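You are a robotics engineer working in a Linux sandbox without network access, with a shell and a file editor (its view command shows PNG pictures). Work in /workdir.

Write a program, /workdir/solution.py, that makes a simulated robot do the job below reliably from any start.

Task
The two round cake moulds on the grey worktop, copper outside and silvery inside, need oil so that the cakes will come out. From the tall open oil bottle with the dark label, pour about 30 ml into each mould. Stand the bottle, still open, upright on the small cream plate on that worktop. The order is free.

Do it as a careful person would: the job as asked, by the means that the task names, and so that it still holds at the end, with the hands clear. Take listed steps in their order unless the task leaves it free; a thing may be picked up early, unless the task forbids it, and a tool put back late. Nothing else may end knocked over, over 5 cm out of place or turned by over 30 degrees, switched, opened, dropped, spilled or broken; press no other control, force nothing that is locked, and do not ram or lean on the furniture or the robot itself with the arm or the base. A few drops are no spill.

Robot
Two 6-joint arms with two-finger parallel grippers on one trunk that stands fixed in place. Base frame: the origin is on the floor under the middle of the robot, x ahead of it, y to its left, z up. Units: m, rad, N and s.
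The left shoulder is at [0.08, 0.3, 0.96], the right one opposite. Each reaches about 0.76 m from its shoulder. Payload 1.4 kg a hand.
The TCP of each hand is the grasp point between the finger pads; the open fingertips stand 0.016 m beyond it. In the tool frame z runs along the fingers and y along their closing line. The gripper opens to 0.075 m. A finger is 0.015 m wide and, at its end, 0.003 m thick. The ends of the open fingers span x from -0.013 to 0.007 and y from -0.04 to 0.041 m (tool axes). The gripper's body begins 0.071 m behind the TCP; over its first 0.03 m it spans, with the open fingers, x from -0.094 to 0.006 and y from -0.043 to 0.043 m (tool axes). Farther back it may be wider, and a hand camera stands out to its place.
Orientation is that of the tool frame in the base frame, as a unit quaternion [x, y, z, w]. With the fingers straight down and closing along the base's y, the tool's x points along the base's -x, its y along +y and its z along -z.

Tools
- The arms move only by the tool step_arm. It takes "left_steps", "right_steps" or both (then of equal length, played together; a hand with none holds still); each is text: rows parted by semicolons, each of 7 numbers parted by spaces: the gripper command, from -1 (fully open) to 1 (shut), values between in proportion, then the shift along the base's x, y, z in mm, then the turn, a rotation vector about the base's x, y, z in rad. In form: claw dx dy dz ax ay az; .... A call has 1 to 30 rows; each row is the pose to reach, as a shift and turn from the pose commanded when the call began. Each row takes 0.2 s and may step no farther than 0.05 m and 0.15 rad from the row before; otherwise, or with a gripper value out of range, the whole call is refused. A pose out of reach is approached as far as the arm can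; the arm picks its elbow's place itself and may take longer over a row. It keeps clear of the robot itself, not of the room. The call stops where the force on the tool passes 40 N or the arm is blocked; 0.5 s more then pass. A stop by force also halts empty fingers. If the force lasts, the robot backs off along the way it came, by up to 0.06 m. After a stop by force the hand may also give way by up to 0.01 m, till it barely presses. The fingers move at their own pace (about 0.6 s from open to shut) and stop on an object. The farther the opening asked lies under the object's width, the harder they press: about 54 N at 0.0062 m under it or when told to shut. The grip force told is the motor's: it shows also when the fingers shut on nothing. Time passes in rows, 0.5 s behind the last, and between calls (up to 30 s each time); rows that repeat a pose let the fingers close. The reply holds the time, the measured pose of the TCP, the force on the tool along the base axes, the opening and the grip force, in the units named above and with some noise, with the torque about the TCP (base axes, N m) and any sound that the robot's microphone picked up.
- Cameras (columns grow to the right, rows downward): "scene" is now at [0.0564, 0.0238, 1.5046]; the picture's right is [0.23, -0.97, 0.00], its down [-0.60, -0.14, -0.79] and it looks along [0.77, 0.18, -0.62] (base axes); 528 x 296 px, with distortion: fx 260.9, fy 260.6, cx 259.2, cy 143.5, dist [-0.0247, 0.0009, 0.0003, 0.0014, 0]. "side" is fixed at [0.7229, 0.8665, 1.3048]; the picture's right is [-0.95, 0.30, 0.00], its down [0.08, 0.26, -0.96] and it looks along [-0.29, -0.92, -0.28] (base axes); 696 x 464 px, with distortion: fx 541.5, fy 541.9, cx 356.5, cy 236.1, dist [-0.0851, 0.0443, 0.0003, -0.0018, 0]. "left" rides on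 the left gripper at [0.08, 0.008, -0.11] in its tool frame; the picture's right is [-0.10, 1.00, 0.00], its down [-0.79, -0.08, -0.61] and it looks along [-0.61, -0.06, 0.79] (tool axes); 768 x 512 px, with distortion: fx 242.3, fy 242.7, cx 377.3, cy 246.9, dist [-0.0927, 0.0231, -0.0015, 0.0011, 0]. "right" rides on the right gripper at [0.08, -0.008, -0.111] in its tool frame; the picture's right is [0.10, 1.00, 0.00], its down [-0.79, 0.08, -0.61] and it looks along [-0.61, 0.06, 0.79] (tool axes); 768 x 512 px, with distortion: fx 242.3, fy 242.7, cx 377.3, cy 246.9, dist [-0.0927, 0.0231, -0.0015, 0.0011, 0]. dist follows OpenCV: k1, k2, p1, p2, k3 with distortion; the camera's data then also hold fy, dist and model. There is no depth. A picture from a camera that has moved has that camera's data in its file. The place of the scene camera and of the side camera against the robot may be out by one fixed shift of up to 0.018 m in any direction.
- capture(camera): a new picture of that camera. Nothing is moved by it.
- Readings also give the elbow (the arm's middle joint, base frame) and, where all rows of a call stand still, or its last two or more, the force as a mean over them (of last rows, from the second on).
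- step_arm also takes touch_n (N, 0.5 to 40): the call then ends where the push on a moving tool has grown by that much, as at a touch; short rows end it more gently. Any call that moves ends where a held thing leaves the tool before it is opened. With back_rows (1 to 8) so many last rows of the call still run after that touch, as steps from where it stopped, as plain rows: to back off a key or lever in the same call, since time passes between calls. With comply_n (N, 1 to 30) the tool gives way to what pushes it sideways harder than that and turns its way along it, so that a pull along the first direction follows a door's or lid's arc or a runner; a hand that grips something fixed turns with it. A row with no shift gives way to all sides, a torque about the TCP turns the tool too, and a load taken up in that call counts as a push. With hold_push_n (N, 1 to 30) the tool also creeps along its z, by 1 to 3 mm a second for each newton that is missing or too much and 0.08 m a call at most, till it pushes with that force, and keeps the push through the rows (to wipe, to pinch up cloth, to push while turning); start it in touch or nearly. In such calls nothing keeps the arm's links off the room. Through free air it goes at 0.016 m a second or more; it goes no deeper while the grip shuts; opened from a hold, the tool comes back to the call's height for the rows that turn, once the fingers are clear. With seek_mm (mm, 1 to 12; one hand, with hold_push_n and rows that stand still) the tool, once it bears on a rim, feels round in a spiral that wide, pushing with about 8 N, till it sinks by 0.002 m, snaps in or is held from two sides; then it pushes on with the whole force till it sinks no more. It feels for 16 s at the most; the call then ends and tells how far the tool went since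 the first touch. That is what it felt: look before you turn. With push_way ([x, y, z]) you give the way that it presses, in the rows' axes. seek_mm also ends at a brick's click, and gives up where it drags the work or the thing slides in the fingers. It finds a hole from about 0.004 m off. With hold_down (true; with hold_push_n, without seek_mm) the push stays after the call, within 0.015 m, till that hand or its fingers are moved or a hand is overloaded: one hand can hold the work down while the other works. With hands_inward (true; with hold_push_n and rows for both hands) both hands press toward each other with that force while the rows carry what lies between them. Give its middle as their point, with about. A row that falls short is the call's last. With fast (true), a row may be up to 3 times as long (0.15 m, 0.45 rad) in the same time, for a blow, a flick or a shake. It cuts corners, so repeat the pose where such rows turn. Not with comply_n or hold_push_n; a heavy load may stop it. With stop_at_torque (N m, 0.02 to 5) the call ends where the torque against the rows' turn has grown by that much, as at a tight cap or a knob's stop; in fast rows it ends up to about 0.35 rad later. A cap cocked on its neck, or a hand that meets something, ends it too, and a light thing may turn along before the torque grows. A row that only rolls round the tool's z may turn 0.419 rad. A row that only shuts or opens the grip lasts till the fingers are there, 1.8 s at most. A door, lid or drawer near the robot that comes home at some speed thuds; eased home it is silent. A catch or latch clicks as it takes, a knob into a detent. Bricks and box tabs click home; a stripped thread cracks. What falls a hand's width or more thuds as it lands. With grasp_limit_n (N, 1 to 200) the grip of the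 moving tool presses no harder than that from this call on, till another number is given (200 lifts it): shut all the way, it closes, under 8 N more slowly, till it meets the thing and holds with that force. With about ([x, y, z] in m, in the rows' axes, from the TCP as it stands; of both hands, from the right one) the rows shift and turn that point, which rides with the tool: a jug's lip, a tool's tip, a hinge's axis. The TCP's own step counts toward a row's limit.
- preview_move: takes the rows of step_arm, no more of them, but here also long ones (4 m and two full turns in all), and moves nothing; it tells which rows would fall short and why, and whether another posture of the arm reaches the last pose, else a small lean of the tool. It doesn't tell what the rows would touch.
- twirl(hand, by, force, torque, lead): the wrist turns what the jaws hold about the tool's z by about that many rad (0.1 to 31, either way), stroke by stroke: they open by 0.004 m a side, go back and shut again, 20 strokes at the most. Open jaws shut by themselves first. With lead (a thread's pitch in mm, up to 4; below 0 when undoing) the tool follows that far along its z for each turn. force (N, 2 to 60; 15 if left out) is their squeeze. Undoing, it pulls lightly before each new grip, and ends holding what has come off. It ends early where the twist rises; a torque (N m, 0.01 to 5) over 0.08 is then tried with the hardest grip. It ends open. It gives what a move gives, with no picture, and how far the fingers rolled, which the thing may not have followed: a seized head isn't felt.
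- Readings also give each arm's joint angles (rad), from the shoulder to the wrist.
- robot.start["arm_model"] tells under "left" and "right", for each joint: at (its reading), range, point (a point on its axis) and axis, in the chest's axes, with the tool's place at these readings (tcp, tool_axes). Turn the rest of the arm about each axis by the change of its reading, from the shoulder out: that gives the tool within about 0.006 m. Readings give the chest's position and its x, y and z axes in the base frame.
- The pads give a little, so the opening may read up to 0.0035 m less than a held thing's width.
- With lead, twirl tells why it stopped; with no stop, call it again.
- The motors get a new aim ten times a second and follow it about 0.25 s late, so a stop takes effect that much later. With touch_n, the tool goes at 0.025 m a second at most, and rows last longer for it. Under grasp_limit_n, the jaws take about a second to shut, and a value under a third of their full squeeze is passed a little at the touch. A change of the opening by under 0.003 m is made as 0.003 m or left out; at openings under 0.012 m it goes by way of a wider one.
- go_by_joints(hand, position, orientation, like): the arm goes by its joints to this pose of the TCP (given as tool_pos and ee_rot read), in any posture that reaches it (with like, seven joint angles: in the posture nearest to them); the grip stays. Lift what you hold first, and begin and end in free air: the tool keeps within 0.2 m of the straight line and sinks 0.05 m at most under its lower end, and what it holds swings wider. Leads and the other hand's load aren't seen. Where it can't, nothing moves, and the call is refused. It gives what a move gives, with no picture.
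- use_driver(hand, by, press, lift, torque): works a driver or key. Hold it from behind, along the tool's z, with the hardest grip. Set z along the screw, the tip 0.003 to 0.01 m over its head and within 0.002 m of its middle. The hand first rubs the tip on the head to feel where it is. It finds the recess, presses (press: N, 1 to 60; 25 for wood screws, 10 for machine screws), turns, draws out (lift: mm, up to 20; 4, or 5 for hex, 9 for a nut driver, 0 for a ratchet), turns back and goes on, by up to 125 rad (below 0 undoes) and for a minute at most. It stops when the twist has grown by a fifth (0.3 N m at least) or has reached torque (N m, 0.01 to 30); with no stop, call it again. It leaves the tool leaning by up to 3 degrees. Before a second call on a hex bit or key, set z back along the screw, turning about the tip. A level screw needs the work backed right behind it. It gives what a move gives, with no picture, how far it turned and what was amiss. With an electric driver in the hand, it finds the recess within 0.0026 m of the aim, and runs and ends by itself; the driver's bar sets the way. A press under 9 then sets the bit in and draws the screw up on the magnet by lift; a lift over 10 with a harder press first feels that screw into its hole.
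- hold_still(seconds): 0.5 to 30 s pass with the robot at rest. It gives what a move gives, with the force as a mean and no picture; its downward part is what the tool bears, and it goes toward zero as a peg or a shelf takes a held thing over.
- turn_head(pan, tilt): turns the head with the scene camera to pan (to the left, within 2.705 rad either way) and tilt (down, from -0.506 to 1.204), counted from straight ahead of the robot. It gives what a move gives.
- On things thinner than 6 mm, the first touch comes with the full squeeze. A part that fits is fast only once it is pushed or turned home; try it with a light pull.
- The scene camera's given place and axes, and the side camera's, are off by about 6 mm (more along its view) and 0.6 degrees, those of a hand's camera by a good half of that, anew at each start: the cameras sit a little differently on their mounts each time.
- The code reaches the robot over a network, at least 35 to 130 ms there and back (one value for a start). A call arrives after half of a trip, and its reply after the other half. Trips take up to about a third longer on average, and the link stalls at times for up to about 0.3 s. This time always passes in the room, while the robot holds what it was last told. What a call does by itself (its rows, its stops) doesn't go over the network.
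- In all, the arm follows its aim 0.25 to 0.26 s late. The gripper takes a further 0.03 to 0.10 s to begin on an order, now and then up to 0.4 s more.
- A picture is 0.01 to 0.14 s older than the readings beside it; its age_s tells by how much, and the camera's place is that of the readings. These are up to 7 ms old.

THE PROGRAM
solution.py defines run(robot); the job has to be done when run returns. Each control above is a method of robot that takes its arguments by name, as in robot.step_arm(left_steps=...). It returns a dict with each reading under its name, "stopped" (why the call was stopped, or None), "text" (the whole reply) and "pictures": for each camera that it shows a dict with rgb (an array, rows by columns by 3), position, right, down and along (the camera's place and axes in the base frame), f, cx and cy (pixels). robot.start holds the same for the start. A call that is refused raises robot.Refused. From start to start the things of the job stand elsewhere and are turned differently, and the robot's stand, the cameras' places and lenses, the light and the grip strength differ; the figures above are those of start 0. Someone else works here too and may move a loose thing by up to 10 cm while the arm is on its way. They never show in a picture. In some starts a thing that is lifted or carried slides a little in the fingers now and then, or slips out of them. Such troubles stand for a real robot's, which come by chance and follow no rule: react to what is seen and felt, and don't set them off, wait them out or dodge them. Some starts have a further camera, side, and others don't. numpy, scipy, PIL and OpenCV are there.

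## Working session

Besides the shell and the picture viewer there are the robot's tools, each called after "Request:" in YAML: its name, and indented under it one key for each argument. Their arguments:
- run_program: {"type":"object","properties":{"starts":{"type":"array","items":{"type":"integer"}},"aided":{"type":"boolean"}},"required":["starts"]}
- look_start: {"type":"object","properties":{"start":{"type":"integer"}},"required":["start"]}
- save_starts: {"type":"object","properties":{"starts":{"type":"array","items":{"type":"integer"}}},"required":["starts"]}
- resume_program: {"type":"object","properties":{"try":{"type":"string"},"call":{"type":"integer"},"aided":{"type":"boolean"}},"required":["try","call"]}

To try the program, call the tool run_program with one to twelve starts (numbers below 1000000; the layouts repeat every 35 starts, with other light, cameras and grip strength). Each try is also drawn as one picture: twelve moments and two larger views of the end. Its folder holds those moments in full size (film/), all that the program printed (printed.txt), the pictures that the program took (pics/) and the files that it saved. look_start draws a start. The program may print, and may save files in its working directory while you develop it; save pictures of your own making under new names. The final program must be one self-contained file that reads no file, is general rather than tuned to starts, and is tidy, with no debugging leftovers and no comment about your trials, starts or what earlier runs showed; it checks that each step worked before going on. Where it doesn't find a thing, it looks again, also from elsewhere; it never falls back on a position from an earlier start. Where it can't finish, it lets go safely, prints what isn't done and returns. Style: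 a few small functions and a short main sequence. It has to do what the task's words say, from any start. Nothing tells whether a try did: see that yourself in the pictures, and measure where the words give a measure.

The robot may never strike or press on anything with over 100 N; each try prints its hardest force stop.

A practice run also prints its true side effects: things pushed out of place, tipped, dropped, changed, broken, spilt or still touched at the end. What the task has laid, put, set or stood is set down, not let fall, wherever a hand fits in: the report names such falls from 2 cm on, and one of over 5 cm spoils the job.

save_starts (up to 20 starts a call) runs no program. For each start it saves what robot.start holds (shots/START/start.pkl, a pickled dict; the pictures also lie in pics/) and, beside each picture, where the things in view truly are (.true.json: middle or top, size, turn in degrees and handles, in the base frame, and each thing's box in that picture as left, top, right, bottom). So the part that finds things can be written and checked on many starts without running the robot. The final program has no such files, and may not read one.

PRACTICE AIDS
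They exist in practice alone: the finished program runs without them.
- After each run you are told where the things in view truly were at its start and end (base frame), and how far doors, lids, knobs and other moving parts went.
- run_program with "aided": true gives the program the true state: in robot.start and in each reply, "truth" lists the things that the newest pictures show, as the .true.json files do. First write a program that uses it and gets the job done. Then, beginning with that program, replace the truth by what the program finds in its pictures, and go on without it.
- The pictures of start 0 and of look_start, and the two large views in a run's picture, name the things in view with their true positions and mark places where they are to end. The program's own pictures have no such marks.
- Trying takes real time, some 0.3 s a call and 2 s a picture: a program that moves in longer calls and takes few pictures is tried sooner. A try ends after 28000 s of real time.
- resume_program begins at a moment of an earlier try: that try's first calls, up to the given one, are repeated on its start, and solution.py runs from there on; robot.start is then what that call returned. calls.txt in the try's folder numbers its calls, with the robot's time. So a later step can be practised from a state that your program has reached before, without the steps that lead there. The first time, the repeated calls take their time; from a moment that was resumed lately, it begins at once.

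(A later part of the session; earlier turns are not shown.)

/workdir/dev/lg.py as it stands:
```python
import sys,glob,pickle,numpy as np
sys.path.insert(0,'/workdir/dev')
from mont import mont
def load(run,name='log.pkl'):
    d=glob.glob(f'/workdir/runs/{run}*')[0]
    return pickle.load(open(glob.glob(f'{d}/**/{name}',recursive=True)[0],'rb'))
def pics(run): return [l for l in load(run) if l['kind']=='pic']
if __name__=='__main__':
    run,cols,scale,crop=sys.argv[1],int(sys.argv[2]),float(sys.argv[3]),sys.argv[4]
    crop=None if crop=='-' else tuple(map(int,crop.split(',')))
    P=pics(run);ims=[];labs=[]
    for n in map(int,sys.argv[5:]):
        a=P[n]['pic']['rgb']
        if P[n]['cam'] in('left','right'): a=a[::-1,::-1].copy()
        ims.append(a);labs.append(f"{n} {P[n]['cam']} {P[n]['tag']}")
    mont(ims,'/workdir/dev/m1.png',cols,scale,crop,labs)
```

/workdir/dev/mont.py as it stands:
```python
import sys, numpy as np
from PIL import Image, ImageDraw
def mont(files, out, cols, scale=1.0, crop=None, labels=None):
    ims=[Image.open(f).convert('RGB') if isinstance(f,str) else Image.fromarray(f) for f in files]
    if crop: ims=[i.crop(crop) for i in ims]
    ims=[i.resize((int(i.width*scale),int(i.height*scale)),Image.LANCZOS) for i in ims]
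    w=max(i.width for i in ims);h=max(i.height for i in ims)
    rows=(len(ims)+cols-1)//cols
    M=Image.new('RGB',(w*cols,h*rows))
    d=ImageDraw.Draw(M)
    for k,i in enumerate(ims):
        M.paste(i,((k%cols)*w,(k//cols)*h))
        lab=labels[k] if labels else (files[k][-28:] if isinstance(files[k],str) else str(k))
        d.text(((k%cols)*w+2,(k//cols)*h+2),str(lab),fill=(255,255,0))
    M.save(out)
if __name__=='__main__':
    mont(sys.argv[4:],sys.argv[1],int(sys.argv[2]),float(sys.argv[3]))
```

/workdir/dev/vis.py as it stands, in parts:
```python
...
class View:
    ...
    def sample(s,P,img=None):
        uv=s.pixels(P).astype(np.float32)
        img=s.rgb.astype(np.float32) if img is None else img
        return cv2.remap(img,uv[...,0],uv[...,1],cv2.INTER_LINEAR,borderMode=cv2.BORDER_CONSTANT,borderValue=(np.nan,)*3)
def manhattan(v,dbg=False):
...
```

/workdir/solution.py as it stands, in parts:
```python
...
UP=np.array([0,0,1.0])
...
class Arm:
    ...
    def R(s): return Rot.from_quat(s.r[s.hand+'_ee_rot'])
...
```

View /workdir/dev/m1.png

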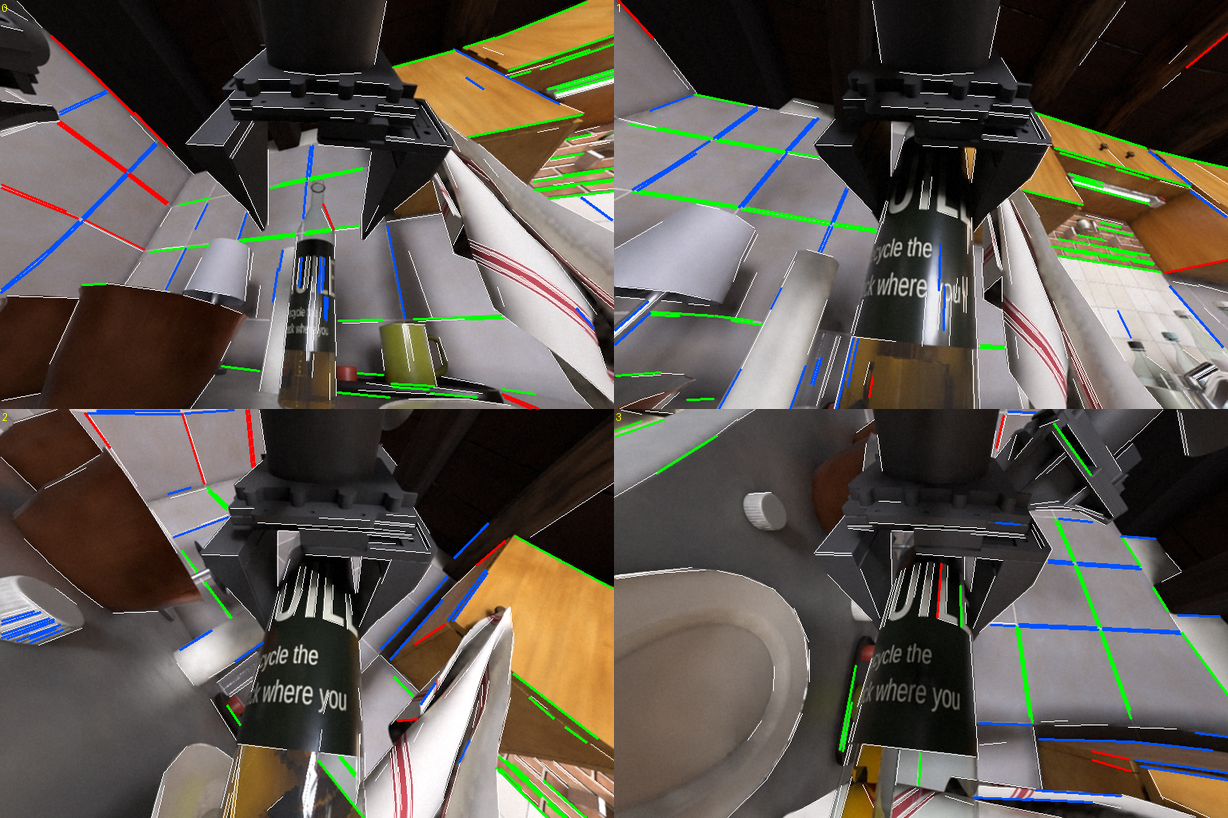

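```bash
cd /workdir && cat > dev/t2.py <<'E'
import sys,time; sys.path.insert(0,'/workdir/dev')
from lg import *; from vis import *
from PIL import Image, ImageDraw
import json
np.set_printoptions(precision=2,suppress=True,linewidth=170)
def ortho(v,foot,axis=UP,S=3000,zr=(-0.02,0.36)):
    u=foot-v.at;u-=axis*(u@axis);D=np.linalg.norm(u);u/=D;w=np.cross(u,axis)
    xs=np.arange(-0.05,0.05,1/S);zs=np.arange(zr[1],zr[0],-1/S)
    P=foot+xs[None,:,None]*w+zs[:,None,None]*axis
    im=np.nan_to_num(v.sample(P)).clip(0,255).astype(np.uint8)
    im=Image.fromarray(im);d=ImageDraw.Draw(im)
    for z in np.arange(0,0.35,0.02): d.line([(0,(zr[1]-z)*S),(15,(zr[1]-z)*S)],fill=(255,0,0));d.text((17,(zr[1]-z)*S-5),'%d'%round(z*1000),fill=(255,255,0))
    r=0.031*D/np.sqrt(D*D-0.031**2)
    for x in(-r,r): d.line([((x+0.05)*S,0),((x+0.05)*S,40)],fill=(255,0,0));d.line([((x+0.05)*S,im.height-40),((x+0.05)*S,im.height)],fill=(255,0,0))
    print('D',D,'cam z',v.at[2]-foot[2])
    return np.array(im)
if __name__=='__main__':
    ims=[]
    P=pics('005')
    for i in(0,1):
        v=View(P[i]['pic']);v.axes=Rot.from_rotvec(manhattan(v)).as_matrix()@v.axes
        ims.append(ortho(v,np.array([0.66,0.017,0.89])))
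    for s in(2,10,25):
        D=pickle.load(open(f'shots/{s}/start.pkl','rb'));v=View(D['pictures']['side']);v.axes=Rot.from_rotvec(manhattan(v)).as_matrix()@v.axes
        t=[t for t in json.load(open(f'shots/{s}/pics/000_side.true.json'))['things'] if t['name']=='oil bottle'][0]
        ims.append(ortho(v,np.array([*t['centre'][:2],0.89])))
    mont(ims,'dev/m1.png',5,1)
E
python3 dev/t2.py
```

```text
D 0.2696745631311934 cam z 0.049799999999999955
D 0.16900088757163384 cam z 0.05069999999999997
D 1.1283194671723076 cam z 0.5540999999999999
D 0.7445857908931649 cam z 0.5363999999999999
D 0.962012707816274 cam z 0.5556
```

View /workdir/dev/m1.png

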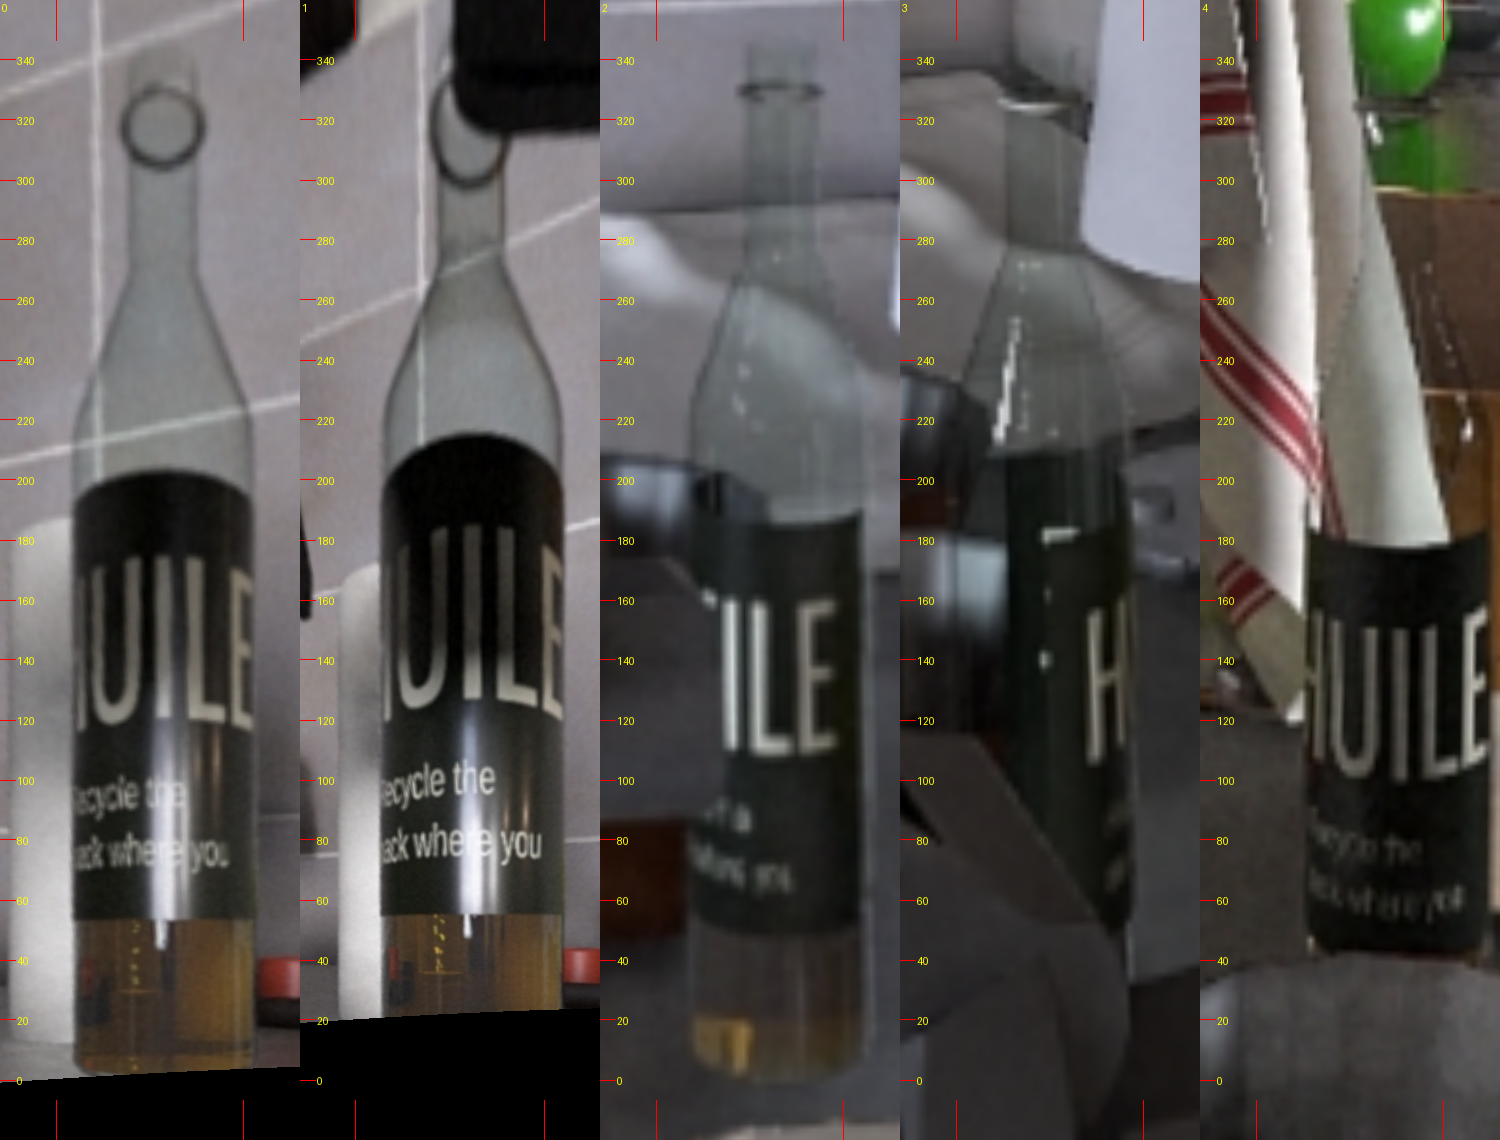

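```bash
cd /workdir && cat > dev/t3.py <<'E'
import sys,time; sys.path.insert(0,'/workdir/dev')
from lg import *; from vis import *
from PIL import Image, ImageDraw
L=load('005');k=-1;ims=[]
for l in L:
    if l['kind']=='move': last=l['r']
    else:
        k+=1
        if k==6: dr=Rot.from_rotvec(manhattan(View(l['pic'])))
        if k in(7,20):
            v=View(l['pic']);v.axes=Rot.from_rotvec(manhattan(v)).as_matrix()@v.axes
            p=np.array(last['right_tool_pos']);R=dr*Rot.from_quat(last['right_ee_rot'])
            S=2500
            if k==7:
                zs=np.arange(0.06,-0.2,-1/S);xs=np.arange(-0.12,0.16,1/S)
                T=np.stack(np.broadcast_arrays(xs[:,None],-0.008,zs[None,:]),-1)
            else:
                zs=np.arange(-0.16,0.1,1/S);xs=np.arange(-0.14,0.14,1/S)
                T=np.stack(np.broadcast_arrays(zs[None,:],xs[:,None],-0.085),-1)
            im=Image.fromarray((255*(np.nan_to_num(v.sample(p+R.apply(T.reshape(-1,3)).reshape(T.shape))).clip(0,255)/255)**0.6).astype(np.uint8));d=ImageDraw.Draw(im)
            for x in np.arange(-0.12,0.16,0.02): y=(x-xs[0])*S;d.line([(0,y),(im.width,y)],fill=(255,0,0));d.text((2,y),'%d'%round(x*1000),fill=(255,255,0))
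            for z in np.arange(-0.2,0.1,0.02): x=abs(z-zs[0])*S if (zs.min()<=z<=zs.max()) else -9;d.line([(x,0),(x,im.height)],fill=(0,0,255));d.text((x,12),'%d'%round(z*1000),fill=(255,255,0))
            ims.append(np.array(im))
mont(ims,'dev/m1.png',2,1)
E
python3 dev/t3.py
```

```text
(no output)
```

View /workdir/dev/m1.png

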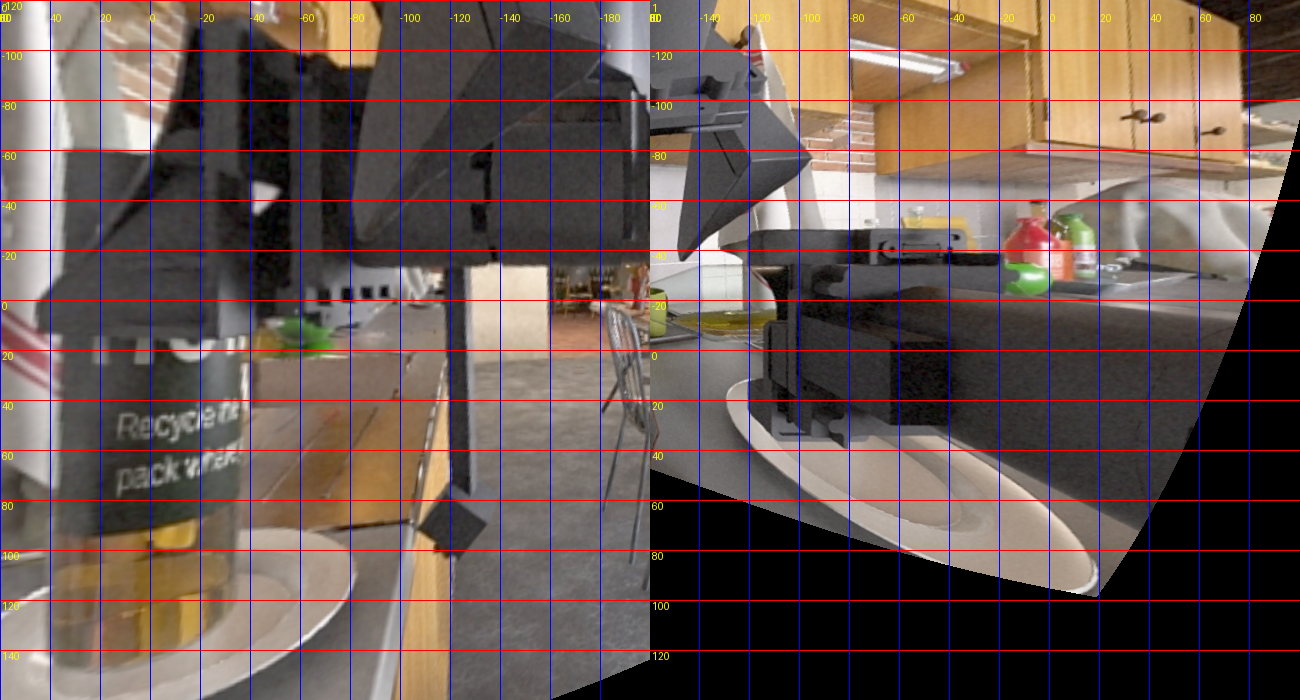

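```bash
cd /workdir && cat >> dev/vis.py <<'E'
TOP=0.89
PROFILE=np.array([[0,0.027],[0.005,0.030],[0.21,0.030],[0.225,0.0285],[0.24,0.024],[0.255,0.0175],[0.27,0.012],[0.338,0.0115]])
def logimg(v):
    L=np.log(v.rgb.astype(np.float32)+6)
    c=L-L.mean(2,keepdims=True);lit=(v.rgb.min(2)>45)&(v.rgb.max(2)<230)
    return L-np.median(c[lit&(np.abs(c).max(2)<0.15)],axis=0).astype(np.float32)
def outline(v,foot,axis,z,out):
    """points at height z on the outline, pushed out by `out` (in radii); shape (n, 2*len(z), 3)"""
    u=foot-v.at;u=u-axis*(u*axis).sum(-1,keepdims=True);D=np.linalg.norm(u,axis=-1,keepdims=True)
    w=np.cross(u/D,axis);r=np.interp(z,*PROFILE.T)
    r=r/np.sqrt(np.maximum(1-(r/D)**2,0.3))
    mid=foot[:,None]+z[:,None]*axis[...,None,:]
    side=(r*out[0]+out[1]*np.linalg.norm(mid-v.at,axis=-1)/v.K[0,0])[...,None]*w[:,None]
    return np.concatenate([mid-side,mid+side],1)
def edge_score(v,L,foot,axis,z,px=1.2):
    a=v.sample(outline(v,foot,axis,z,(1,-px)),L);b=v.sample(outline(v,foot,axis,z,(1,px)),L)
    return np.nan_to_num(np.tanh(np.abs(a-b).mean(-1)/0.2)).mean(1)
def amber(L):
    r,g,b=np.moveaxis(L,-1,0)
    return np.clip(np.minimum(g-b,2*(r-g)+0.1)/0.3,0,1)*np.clip((1.6*(g-b)-(r-g))/0.15,0,1)
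def bottle_score(v,L,foot):
    A=amber(L);zo=np.linspace(0.012,0.044,5);zl=np.linspace(0.06,0.18,10)
    def mean(img,z,outs):
        s=np.concatenate([v.sample(outline(v,foot,UP,z,(o,0)),img) for o in outs],1)
        return np.nansum(s,1)/np.maximum(np.isfinite(s).sum(1),0.3*s.shape[1])
    oil=mean(A,zo,(0.2,0.5,0.8))-mean(A,zo,(1.3,1.6))
    grey=L.mean(2);dark=np.clip((np.percentile(grey,60)-0.5-grey)/0.5,0,1)
    label=mean(dark,zl,(0.2,0.5,0.8))
    edge=edge_score(v,L,foot,UP,np.linspace(0.01,0.33,33))
    return oil,label,edge
def grid(c,half,step,z=TOP):
    xs=np.arange(-half[0],half[0]+1e-6,step);ys=np.arange(-half[1],half[1]+1e-6,step)
    return np.stack(np.broadcast_arrays(c[0]+xs[:,None],c[1]+ys[None,:],z),-1).reshape(-1,3)
def bottle_total(v,L,foot):
    o,l,e=bottle_score(v,L,foot);return np.sqrt(np.clip(o,0,0.6))*np.sqrt(np.clip(l,0,0.5))*e
def find_bottle(v,c,half):
    L=logimg(v);G=grid(c,half,0.004);s=bottle_total(v,L,G);best=G[s.argmax()]
    G=grid(best,(0.012,0.012),0.0007);e=edge_score(v,L,G,UP,np.linspace(0.01,0.33,65))
    return G[e.argmax()],s.max(),e.max()
def trued(pic):
    v=View(pic);v.turn=Rot.from_rotvec(manhattan(v));v.axes=v.turn.as_matrix()@v.axes;return v
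E
cat > dev/t4.py <<'E'
import sys,time; sys.path.insert(0,'/workdir/dev')
from lg import *; from vis import *
import json
np.set_printoptions(precision=1,suppress=True,linewidth=170)
P=pics('005')
for i in(0,1):
    v=trued(P[i]['pic']);t=time.time();b,s,e=find_bottle(v,(0.66,0.017),(0.12,0.12));print((b-[0.66,0.017,0.89])*1000,round(s,3),round(e,2),time.time()-t)
for s in range(40):
    D=pickle.load(open(f'shots/{s}/start.pkl','rb'));v=trued(D['pictures']['scene'])
    t=[t for t in json.load(open(f'shots/{s}/pics/000_scene.true.json'))['things'] if t['name']=='oil bottle'][0]
    b,sc,e=find_bottle(v,(0.68,-0.05),(0.22,0.45));print(s,(b-t['centre'])[:2]*1000,'%.3f %.2f'%(sc,e),end=' | ' if s%4<3 else '\n')
E
python3 dev/t4.py
```

```text
[ 2.  -3.4  0. ] 0.476 0.88 0.47380876541137695
[ 2.  -6.7  0. ] 0.436 0.88 0.5253968238830566
0 [5.7 4.8] 0.417 0.79 | 1 [-10.2  -0.9] 0.433 0.81 | 2 [ 8.4 -1.2] 0.395 0.74 | 3 [-19.5 -12.2] 0.427 0.81
4 [-2.9 -7.5] 0.444 0.84 | 5 [8.3 4.9] 0.422 0.81 | 6 [-25.6  13.3] 0.421 0.79 | 7 [-5.6 13.9] 0.462 0.84
8 [-19.6  22.8] 0.411 0.80 | 9 [-10.3  15.9] 0.415 0.81 | 10 [10.4 11.9] 0.436 0.80 | 11 [-26.2  -4.8] 0.427 0.78
12 [-3.6 11.9] 0.441 0.83 | 13 [ 5.4 -3.5] 0.449 0.84 | 14 [-12.7   2.1] 0.432 0.82 | 15 [ 30.9 -21.7] 0.439 0.82
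16 [-27.9  -4. ] 0.407 0.76 | 17 [ 4.4 -3.5] 0.457 0.82 | 18 [5.8 8.2] 0.408 0.78 | 19 [ 4.4 -0.8] 0.413 0.76
20 [-24.7  -3.1] 0.419 0.78 | 21 [-6.   9.3] 0.403 0.74 | 22 [ 10.8 -12.1] 0.402 0.77 | 23 [1. 9.] 0.441 0.84
24 [-28.1   3.9] 0.423 0.78 | 25 [-16.6  -6.2] 0.401 0.77 | 26 [-2.4  8.6] 0.422 0.80 | 27 [-28.   -6.1] 0.414 0.76
28 [ 5.8 -5. ] 0.425 0.81 | 29 [ 34. -10.] 0.403 0.76 | 30 [-10.9   5.8] 0.432 0.81 | 31 [-11.3  -4.8] 0.431 0.79
32 [11.9 -3.2] 0.445 0.82 | 33 [ 35.3 -10. ] 0.418 0.76 | 34 [-16.7  -8.9] 0.414 0.76 | 35 [-4.9 -8.4] 0.434 0.81
36 [-6.6 -2.8] 0.395 0.74 | 37 [-6.1 -3.1] 0.438 0.79 | 38 [-6.6 -4.7] 0.424 0.82 | 39 [-7.8  5.2] 0.418 0.77
```

```bash
cd /workdir && cat > dev/t5.py <<'E'
import sys,time; sys.path.insert(0,'/workdir/dev')
from lg import *; from vis import *
from PIL import Image, ImageDraw
import json
ims=[]
P=pics('005');import glob
def top(v,c,z,S=1500,h=0.13,circ=()):
    xs=np.arange(h,-h,-1/S);T=np.stack(np.broadcast_arrays(c[0]+xs[:,None],c[1]+xs[None,:],z),-1)
    im=Image.fromarray((255*(np.nan_to_num(v.sample(T)).clip(0,255)/255)**0.7).astype(np.uint8));d=ImageDraw.Draw(im)
    for r in circ: d.ellipse([(h-r)*S,(h-r)*S,(h+r)*S,(h+r)*S],outline=(0,255,0))
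    return np.array(im)
for s in(4,10,17,18):
    D=pickle.load(open(f'shots/{s}/start.pkl','rb'));v=trued(D['pictures']['scene'])
    T=json.load(open(f'shots/{s}/pics/000_scene.true.json'))['things']
    m=sorted([t['centre'] for t in T if 'mould' in t['name']],key=lambda c:c[1])[0]
    ims.append(top(v,m,0.972,circ=(0.08,)))
for s in(4,10,17,11):
    D=pickle.load(open(f'shots/{s}/start.pkl','rb'));v=trued(D['pictures']['scene'])
    T=json.load(open(f'shots/{s}/pics/000_scene.true.json'))['things']
    ims.append(top(v,[t['centre'] for t in T if 'plate' in t['name']][0],0.91,circ=(0.09,)))
mont(ims,'dev/m1.png',4,0.9)
E
python3 dev/t5.py
```

```text
(no output)
```

View /workdir/dev/m1.png

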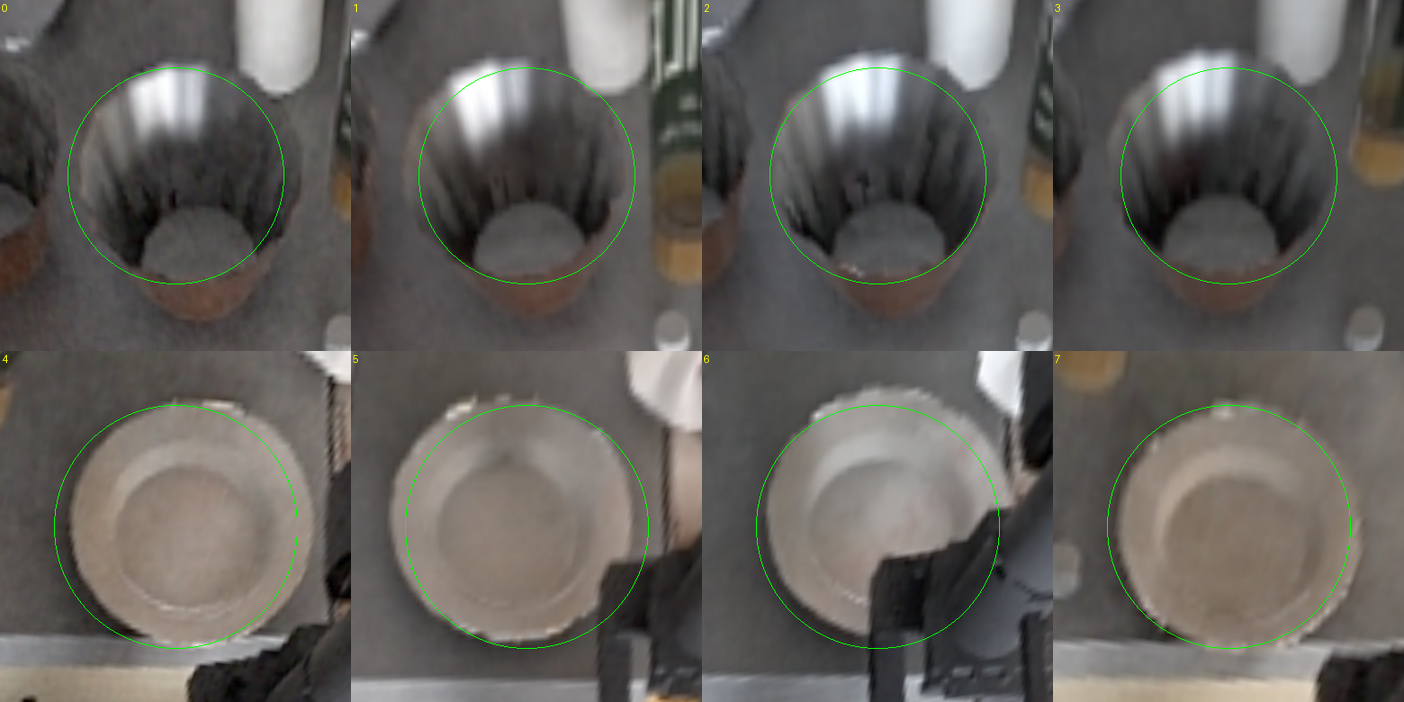

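```bash
cd /workdir && cat >> dev/vis.py <<'E'
def ring(v,c,r,z,a0=-np.pi,a1=np.pi,n=32):
    d=v.at-c;a=np.arctan2(d[:,1],d[:,0])[:,None]+np.linspace(a0,a1,n,endpoint=a1-a0<6)
    return c[:,None]+np.stack([r*np.cos(a),r*np.sin(a),np.full_like(a,z)],-1)
def copper(L):
    r,g,b=np.moveaxis(L,-1,0)
    return np.clip((r-g-0.05)/0.2,0,1)*np.clip((1.3*(r-g)-(g-b))/0.1,0,1)
def contrast(v,L,P,Q,scale=0.2): return np.nan_to_num(np.tanh(np.abs(v.sample(P,L)-v.sample(Q,L)).mean(-1)/scale)).mean(1)
def mould_parts(v,L,c):
    C=copper(L);m=lambda P:np.nan_to_num(v.sample(P,C)).mean(1)
    wall=np.mean([m(ring(v,c,0.044+0.44*z,z,-0.8,0.8,7)) for z in(0.012,0.03,0.05,0.068)],0)
    rest=np.maximum(m(ring(v,c,0.06,0,-0.8,0.8,7)),m(ring(v,c,0.062,0.082,n=12)))
    rim=contrast(v,L,ring(v,c,0.076,0.082),ring(v,c,0.085,0.082))
    g=L.mean(2)
    floor=np.nan_to_num(np.tanh((v.sample(ring(v,c,0.037,0.003,1.7,4.6,12),g)-v.sample(ring(v,c,0.047,0.003,1.7,4.6,12),g))/0.3)).mean(1)
    return wall-rest,rim,floor
def mould_score(v,L,c):
    w,r,f=mould_parts(v,L,c);return np.sqrt(np.clip(w,0,0.5))*(r+0.5*np.clip(f,0,1))
def plate_score(v,L,c):
    g=L.mean(2);s=lambda r:v.sample(ring(v,c,r,0.021),g)
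    inner=np.concatenate([s(r) for r in(0.02,0.04,0.07)],1)
    step=np.nan_to_num(np.tanh((s(0.085)-s(0.095))/0.25)).mean(1)
    even=np.nan_to_num(np.exp(-((inner-np.median(s(0.082),axis=1)[:,None])/0.5)**2)).mean(1)
    return np.clip(step,0,1)*even
def find(v,score,c,half,n=1,step=0.005):
    L=logimg(v);G=grid(c,half,step);s=score(v,L,G);out=[]
    for _ in range(n):
        F=grid(G[s.argmax()],(step*1.5,)*2,0.001);f=score(v,L,F);out.append((F[f.argmax()],f.max()))
        s[np.linalg.norm(G-out[-1][0],axis=1)<0.13]=0
    return out
E
cat > dev/t4.py <<'E'
import sys,time; sys.path.insert(0,'/workdir/dev')
from lg import *; from vis import *
import json
np.set_printoptions(precision=0,suppress=True,linewidth=170)
for s in range(0,40):
    D=pickle.load(open(f'shots/{s}/start.pkl','rb'));v=trued(D['pictures']['scene'])
    T=sum([json.load(open(f))['things'] for f in glob.glob(f'shots/{s}/pics/*.true.json')],[])
    def err(p,name): return min([(p-t['centre'])[:2]*1000 for t in T if name in t['name']],key=np.linalg.norm).round().astype(int)
    b,sc,e=find_bottle(v,(0.68,-0.05),(0.22,0.45))
    M=find(v,mould_score,(0.65,0),(0.25,0.55),3);Pl=find(v,plate_score,(0.65,0),(0.25,0.55),2)
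    print(s,'B',err(b,'oil'),'M',*['%s %.2f'%(err(p,'mould'),f) for p,f in M[:2]],'(%.2f)'%M[2][1],'P',err(Pl[0][0],'plate'),'%.2f (%.2f)'%(Pl[0][1],Pl[1][1]))
E
python3 dev/t4.py
```

```text
0 B [6 5] M [15  9] 0.91 [15 12] 0.52 (0.53) P [12  6] 0.92 (0.44)
1 B [-10  -1] M [-5 -1] 0.92 [-6 -2] 0.87 (0.36) P [ -4 880] 0.50 (0.40)
2 B [ 8 -1] M [21  1] 0.93 [20  0] 0.82 (0.42) P [ 52 881] 0.50 (0.39)
3 B [-19 -12] M [  3 -10] 0.94 [  6 -28] 0.53 (0.43) P [ -1 -12] 0.96 (0.51)
4 B [-3 -7] M [  6 -10] 0.96 [ 8 -9] 0.90 (0.41) P [ 3 -9] 0.82 (0.48)
5 B [8 5] M [25 19] 0.79 [28  9] 0.75 (0.41) P [20  3] 0.85 (0.41)
6 B [-26  13] M [-3  8] 0.87 [-3  9] 0.90 (0.48) P [ 60 871] 0.51 (0.47)
7 B [-6 14] M [19 14] 0.80 [16 24] 0.70 (0.41) P [16 10] 0.79 (0.43)
8 B [-20  23] M [ 9 16] 0.89 [ 9 21] 0.84 (0.51) P [ 4 16] 0.81 (0.53)
9 B [-10  16] M [ 0 11] 0.91 [ 0 13] 0.89 (0.43) P [-2 10] 0.57 (0.43)
10 B [10 12] M [ 9 11] 0.94 [12 14] 0.76 (0.37) P [ 6 15] 0.89 (0.47)
11 B [-26  -5] M [ 0 -5] 0.84 [  4 -10] 0.83 (0.32) P [-4 -8] 0.71 (0.45)
12 B [-4 12] M [11 14] 0.91 [13 16] 0.80 (0.49) P [ 8 13] 0.89 (0.50)
13 B [ 5 -3] M [8 1] 0.82 [13 -6] 0.82 (0.28) P [  6 -13] 0.92 (0.37)
14 B [-13   2] M [3 7] 0.95 [2 5] 0.62 (0.43) P [-1  4] 0.96 (0.47)
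15 B [ 31 -22] M [ 12 -15] 0.90 [ 12 -16] 0.88 (0.37) P [ 46 858] 0.46 (0.42)
16 B [-28  -4] M [-22  -6] 0.81 [-24  -4] 0.75 (0.34) P [ -34 -138] 0.37 (0.37)
17 B [ 4 -3] M [14 -3] 0.89 [11  0] 0.87 (0.35) P [13 -8] 0.48 (0.50)
18 B [6 8] M [13 10] 0.89 [13  7] 0.90 (0.37) P [ 45 835] 0.47 (0.47)
19 B [ 4 -1] M [10 -1] 0.86 [7 9] 0.77 (0.54) P [10 -2] 0.74 (0.50)
20 B [-25  -3] M [5 0] 0.77 [ 4 -4] 0.74 (0.34) P [ 3 -3] 0.65 (0.40)
21 B [-6  9] M [21  6] 0.82 [22  9] 0.82 (0.35) P [15  8] 0.65 (0.51)
22 B [ 11 -12] M [ 19 -12] 0.90 [ 16 -10] 0.86 (0.33) P [ 17 -15] 0.84 (0.43)
23 B [1 9] M [ 8 14] 0.85 [ 8 13] 0.85 (0.32) P [ 38 661] 0.41 (0.41)
24 B [-28   4] M [-4 -1] 0.96 [-4 -1] 0.88 (0.42) P [-4  4] 0.62 (0.47)
25 B [-17  -6] M [-13 -11] 0.93 [-12 -10] 0.90 (0.46) P [338 674] 0.39 (0.38)
26 B [-2  9] M [12 13] 0.94 [11 25] 0.71 (0.43) P [10 12] 0.82 (0.49)
27 B [-28  -6] M [ 0 -9] 0.84 [ 0 -4] 0.81 (0.49) P [ -1 -11] 0.92 (0.49)
28 B [ 6 -5] M [10  1] 0.91 [11  4] 0.91 (0.41) P [ 9 -1] 0.66 (0.43)
29 B [ 34 -10] M [13 -1] 0.92 [14  2] 0.94 (0.46) P [ 69 865] 0.51 (0.50)
30 B [-11   6] M [-2  8] 0.94 [-3  5] 0.87 (0.37) P [-11   3] 0.53 (0.45)
31 B [-11  -5] M [ 6 -8] 0.94 [ 5 -9] 0.82 (0.38) P [-1 -4] 0.78 (0.44)
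32 B [12 -3] M [25  1] 0.89 [20  0] 0.61 (0.39) P [19 -2] 0.88 (0.51)
33 B [ 35 -10] M [11 -1] 0.88 [9 5] 0.88 (0.48) P [  5 813] 0.49 (0.31)
34 B [-17  -9] M [ -6 -13] 0.93 [ -5 -13] 0.87 (0.35) P [ -4 -11] 0.82 (0.50)
35 B [-5 -8] M [ 3 -8] 0.95 [  1 -10] 0.49 (0.45) P [ 2 -5] 0.90 (0.48)
36 B [-7 -3] M [12 -3] 0.91 [14 -8] 0.84 (0.40) P [ 14 858] 0.52 (0.47)
37 B [-6 -3] M [ 9 -3] 0.92 [ 9 -3] 0.88 (0.42) P [  59 -132] 0.39 (0.37)
38 B [-7 -5] M [18 -3] 0.93 [ 21 -10] 0.55 (0.50) P [14 -5] 0.93 (0.51)
39 B [-8  5] M [5 9] 0.90 [ 5 12] 0.90 (0.33) P [3 4] 0.80 (0.44)
```

```bash
cd /workdir && cat > dev/t6.py <<'E'
import sys,time; sys.path.insert(0,'/workdir/dev')
from lg import *; from vis import *
from PIL import Image, ImageDraw
np.set_printoptions(precision=1,suppress=True,linewidth=170)
ims=[];fs=[]
for s in range(40):
    D=pickle.load(open(f'shots/{s}/start.pkl','rb'));v=View(D['pictures']['right'])
    p=np.array(D['right_tool_pos']);R=Rot.from_quat(D['right_ee_rot'])
    fs.append((round(D['pictures']['scene']['f']),round(v.K[0,0]),*v.rgb.shape[:2]))
    if s<12:
        S=3000;ys=np.arange(0.06,-0.06,-1/S);zs=np.arange(-0.035,0.03,1/S)
        T=np.stack(np.broadcast_arrays(0.006,ys[None,:],zs[:,None]),-1)
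        im=Image.fromarray(np.nan_to_num(v.sample(p+R.apply(T.reshape(-1,3)).reshape(T.shape))).clip(0,255).astype(np.uint8));d=ImageDraw.Draw(im)
        for y in(-0.0375,0.0375): d.line([((0.06-y)*S,0),((0.06-y)*S,im.height)],fill=(255,0,0))
        d.line([(0,0.051*S),(im.width,0.051*S)],fill=(255,0,0))
        ims.append(np.array(im))
print(fs)
mont(ims,'dev/m1.png',4,1)
E
python3 dev/t6.py
```

```text
[(261, 242, 512, 768), (210, 242, 512, 768), (241, 242, 512, 768), (201, 242, 512, 768), (257, 242, 512, 768), (253, 242, 512, 768), (236, 242, 512, 768), (236, 242, 512, 768), (219, 242, 512, 768), (254, 242, 512, 768), (235, 242, 512, 768), (206, 242, 512, 768), (222, 242, 512, 768), (208, 242, 512, 768), (213, 242, 512, 768), (261, 242, 512, 768), (223, 242, 512, 768), (240, 242, 512, 768), (225, 242, 512, 768), (218, 242, 512, 768), (220, 242, 512, 768), (202, 242, 512, 768), (225, 242, 512, 768), (209, 242, 512, 768), (253, 242, 512, 768), (214, 242, 512, 768), (260, 242, 512, 768), (210, 242, 512, 768), (260, 242, 512, 768), (232, 242, 512, 768), (229, 242, 512, 768), (244, 242, 512, 768), (208, 242, 512, 768), (204, 242, 512, 768), (221, 242, 512, 768), (218, 242, 512, 768), (257, 242, 512, 768), (222, 242, 512, 768), (257, 242, 512, 768), (206, 242, 512, 768)]
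```

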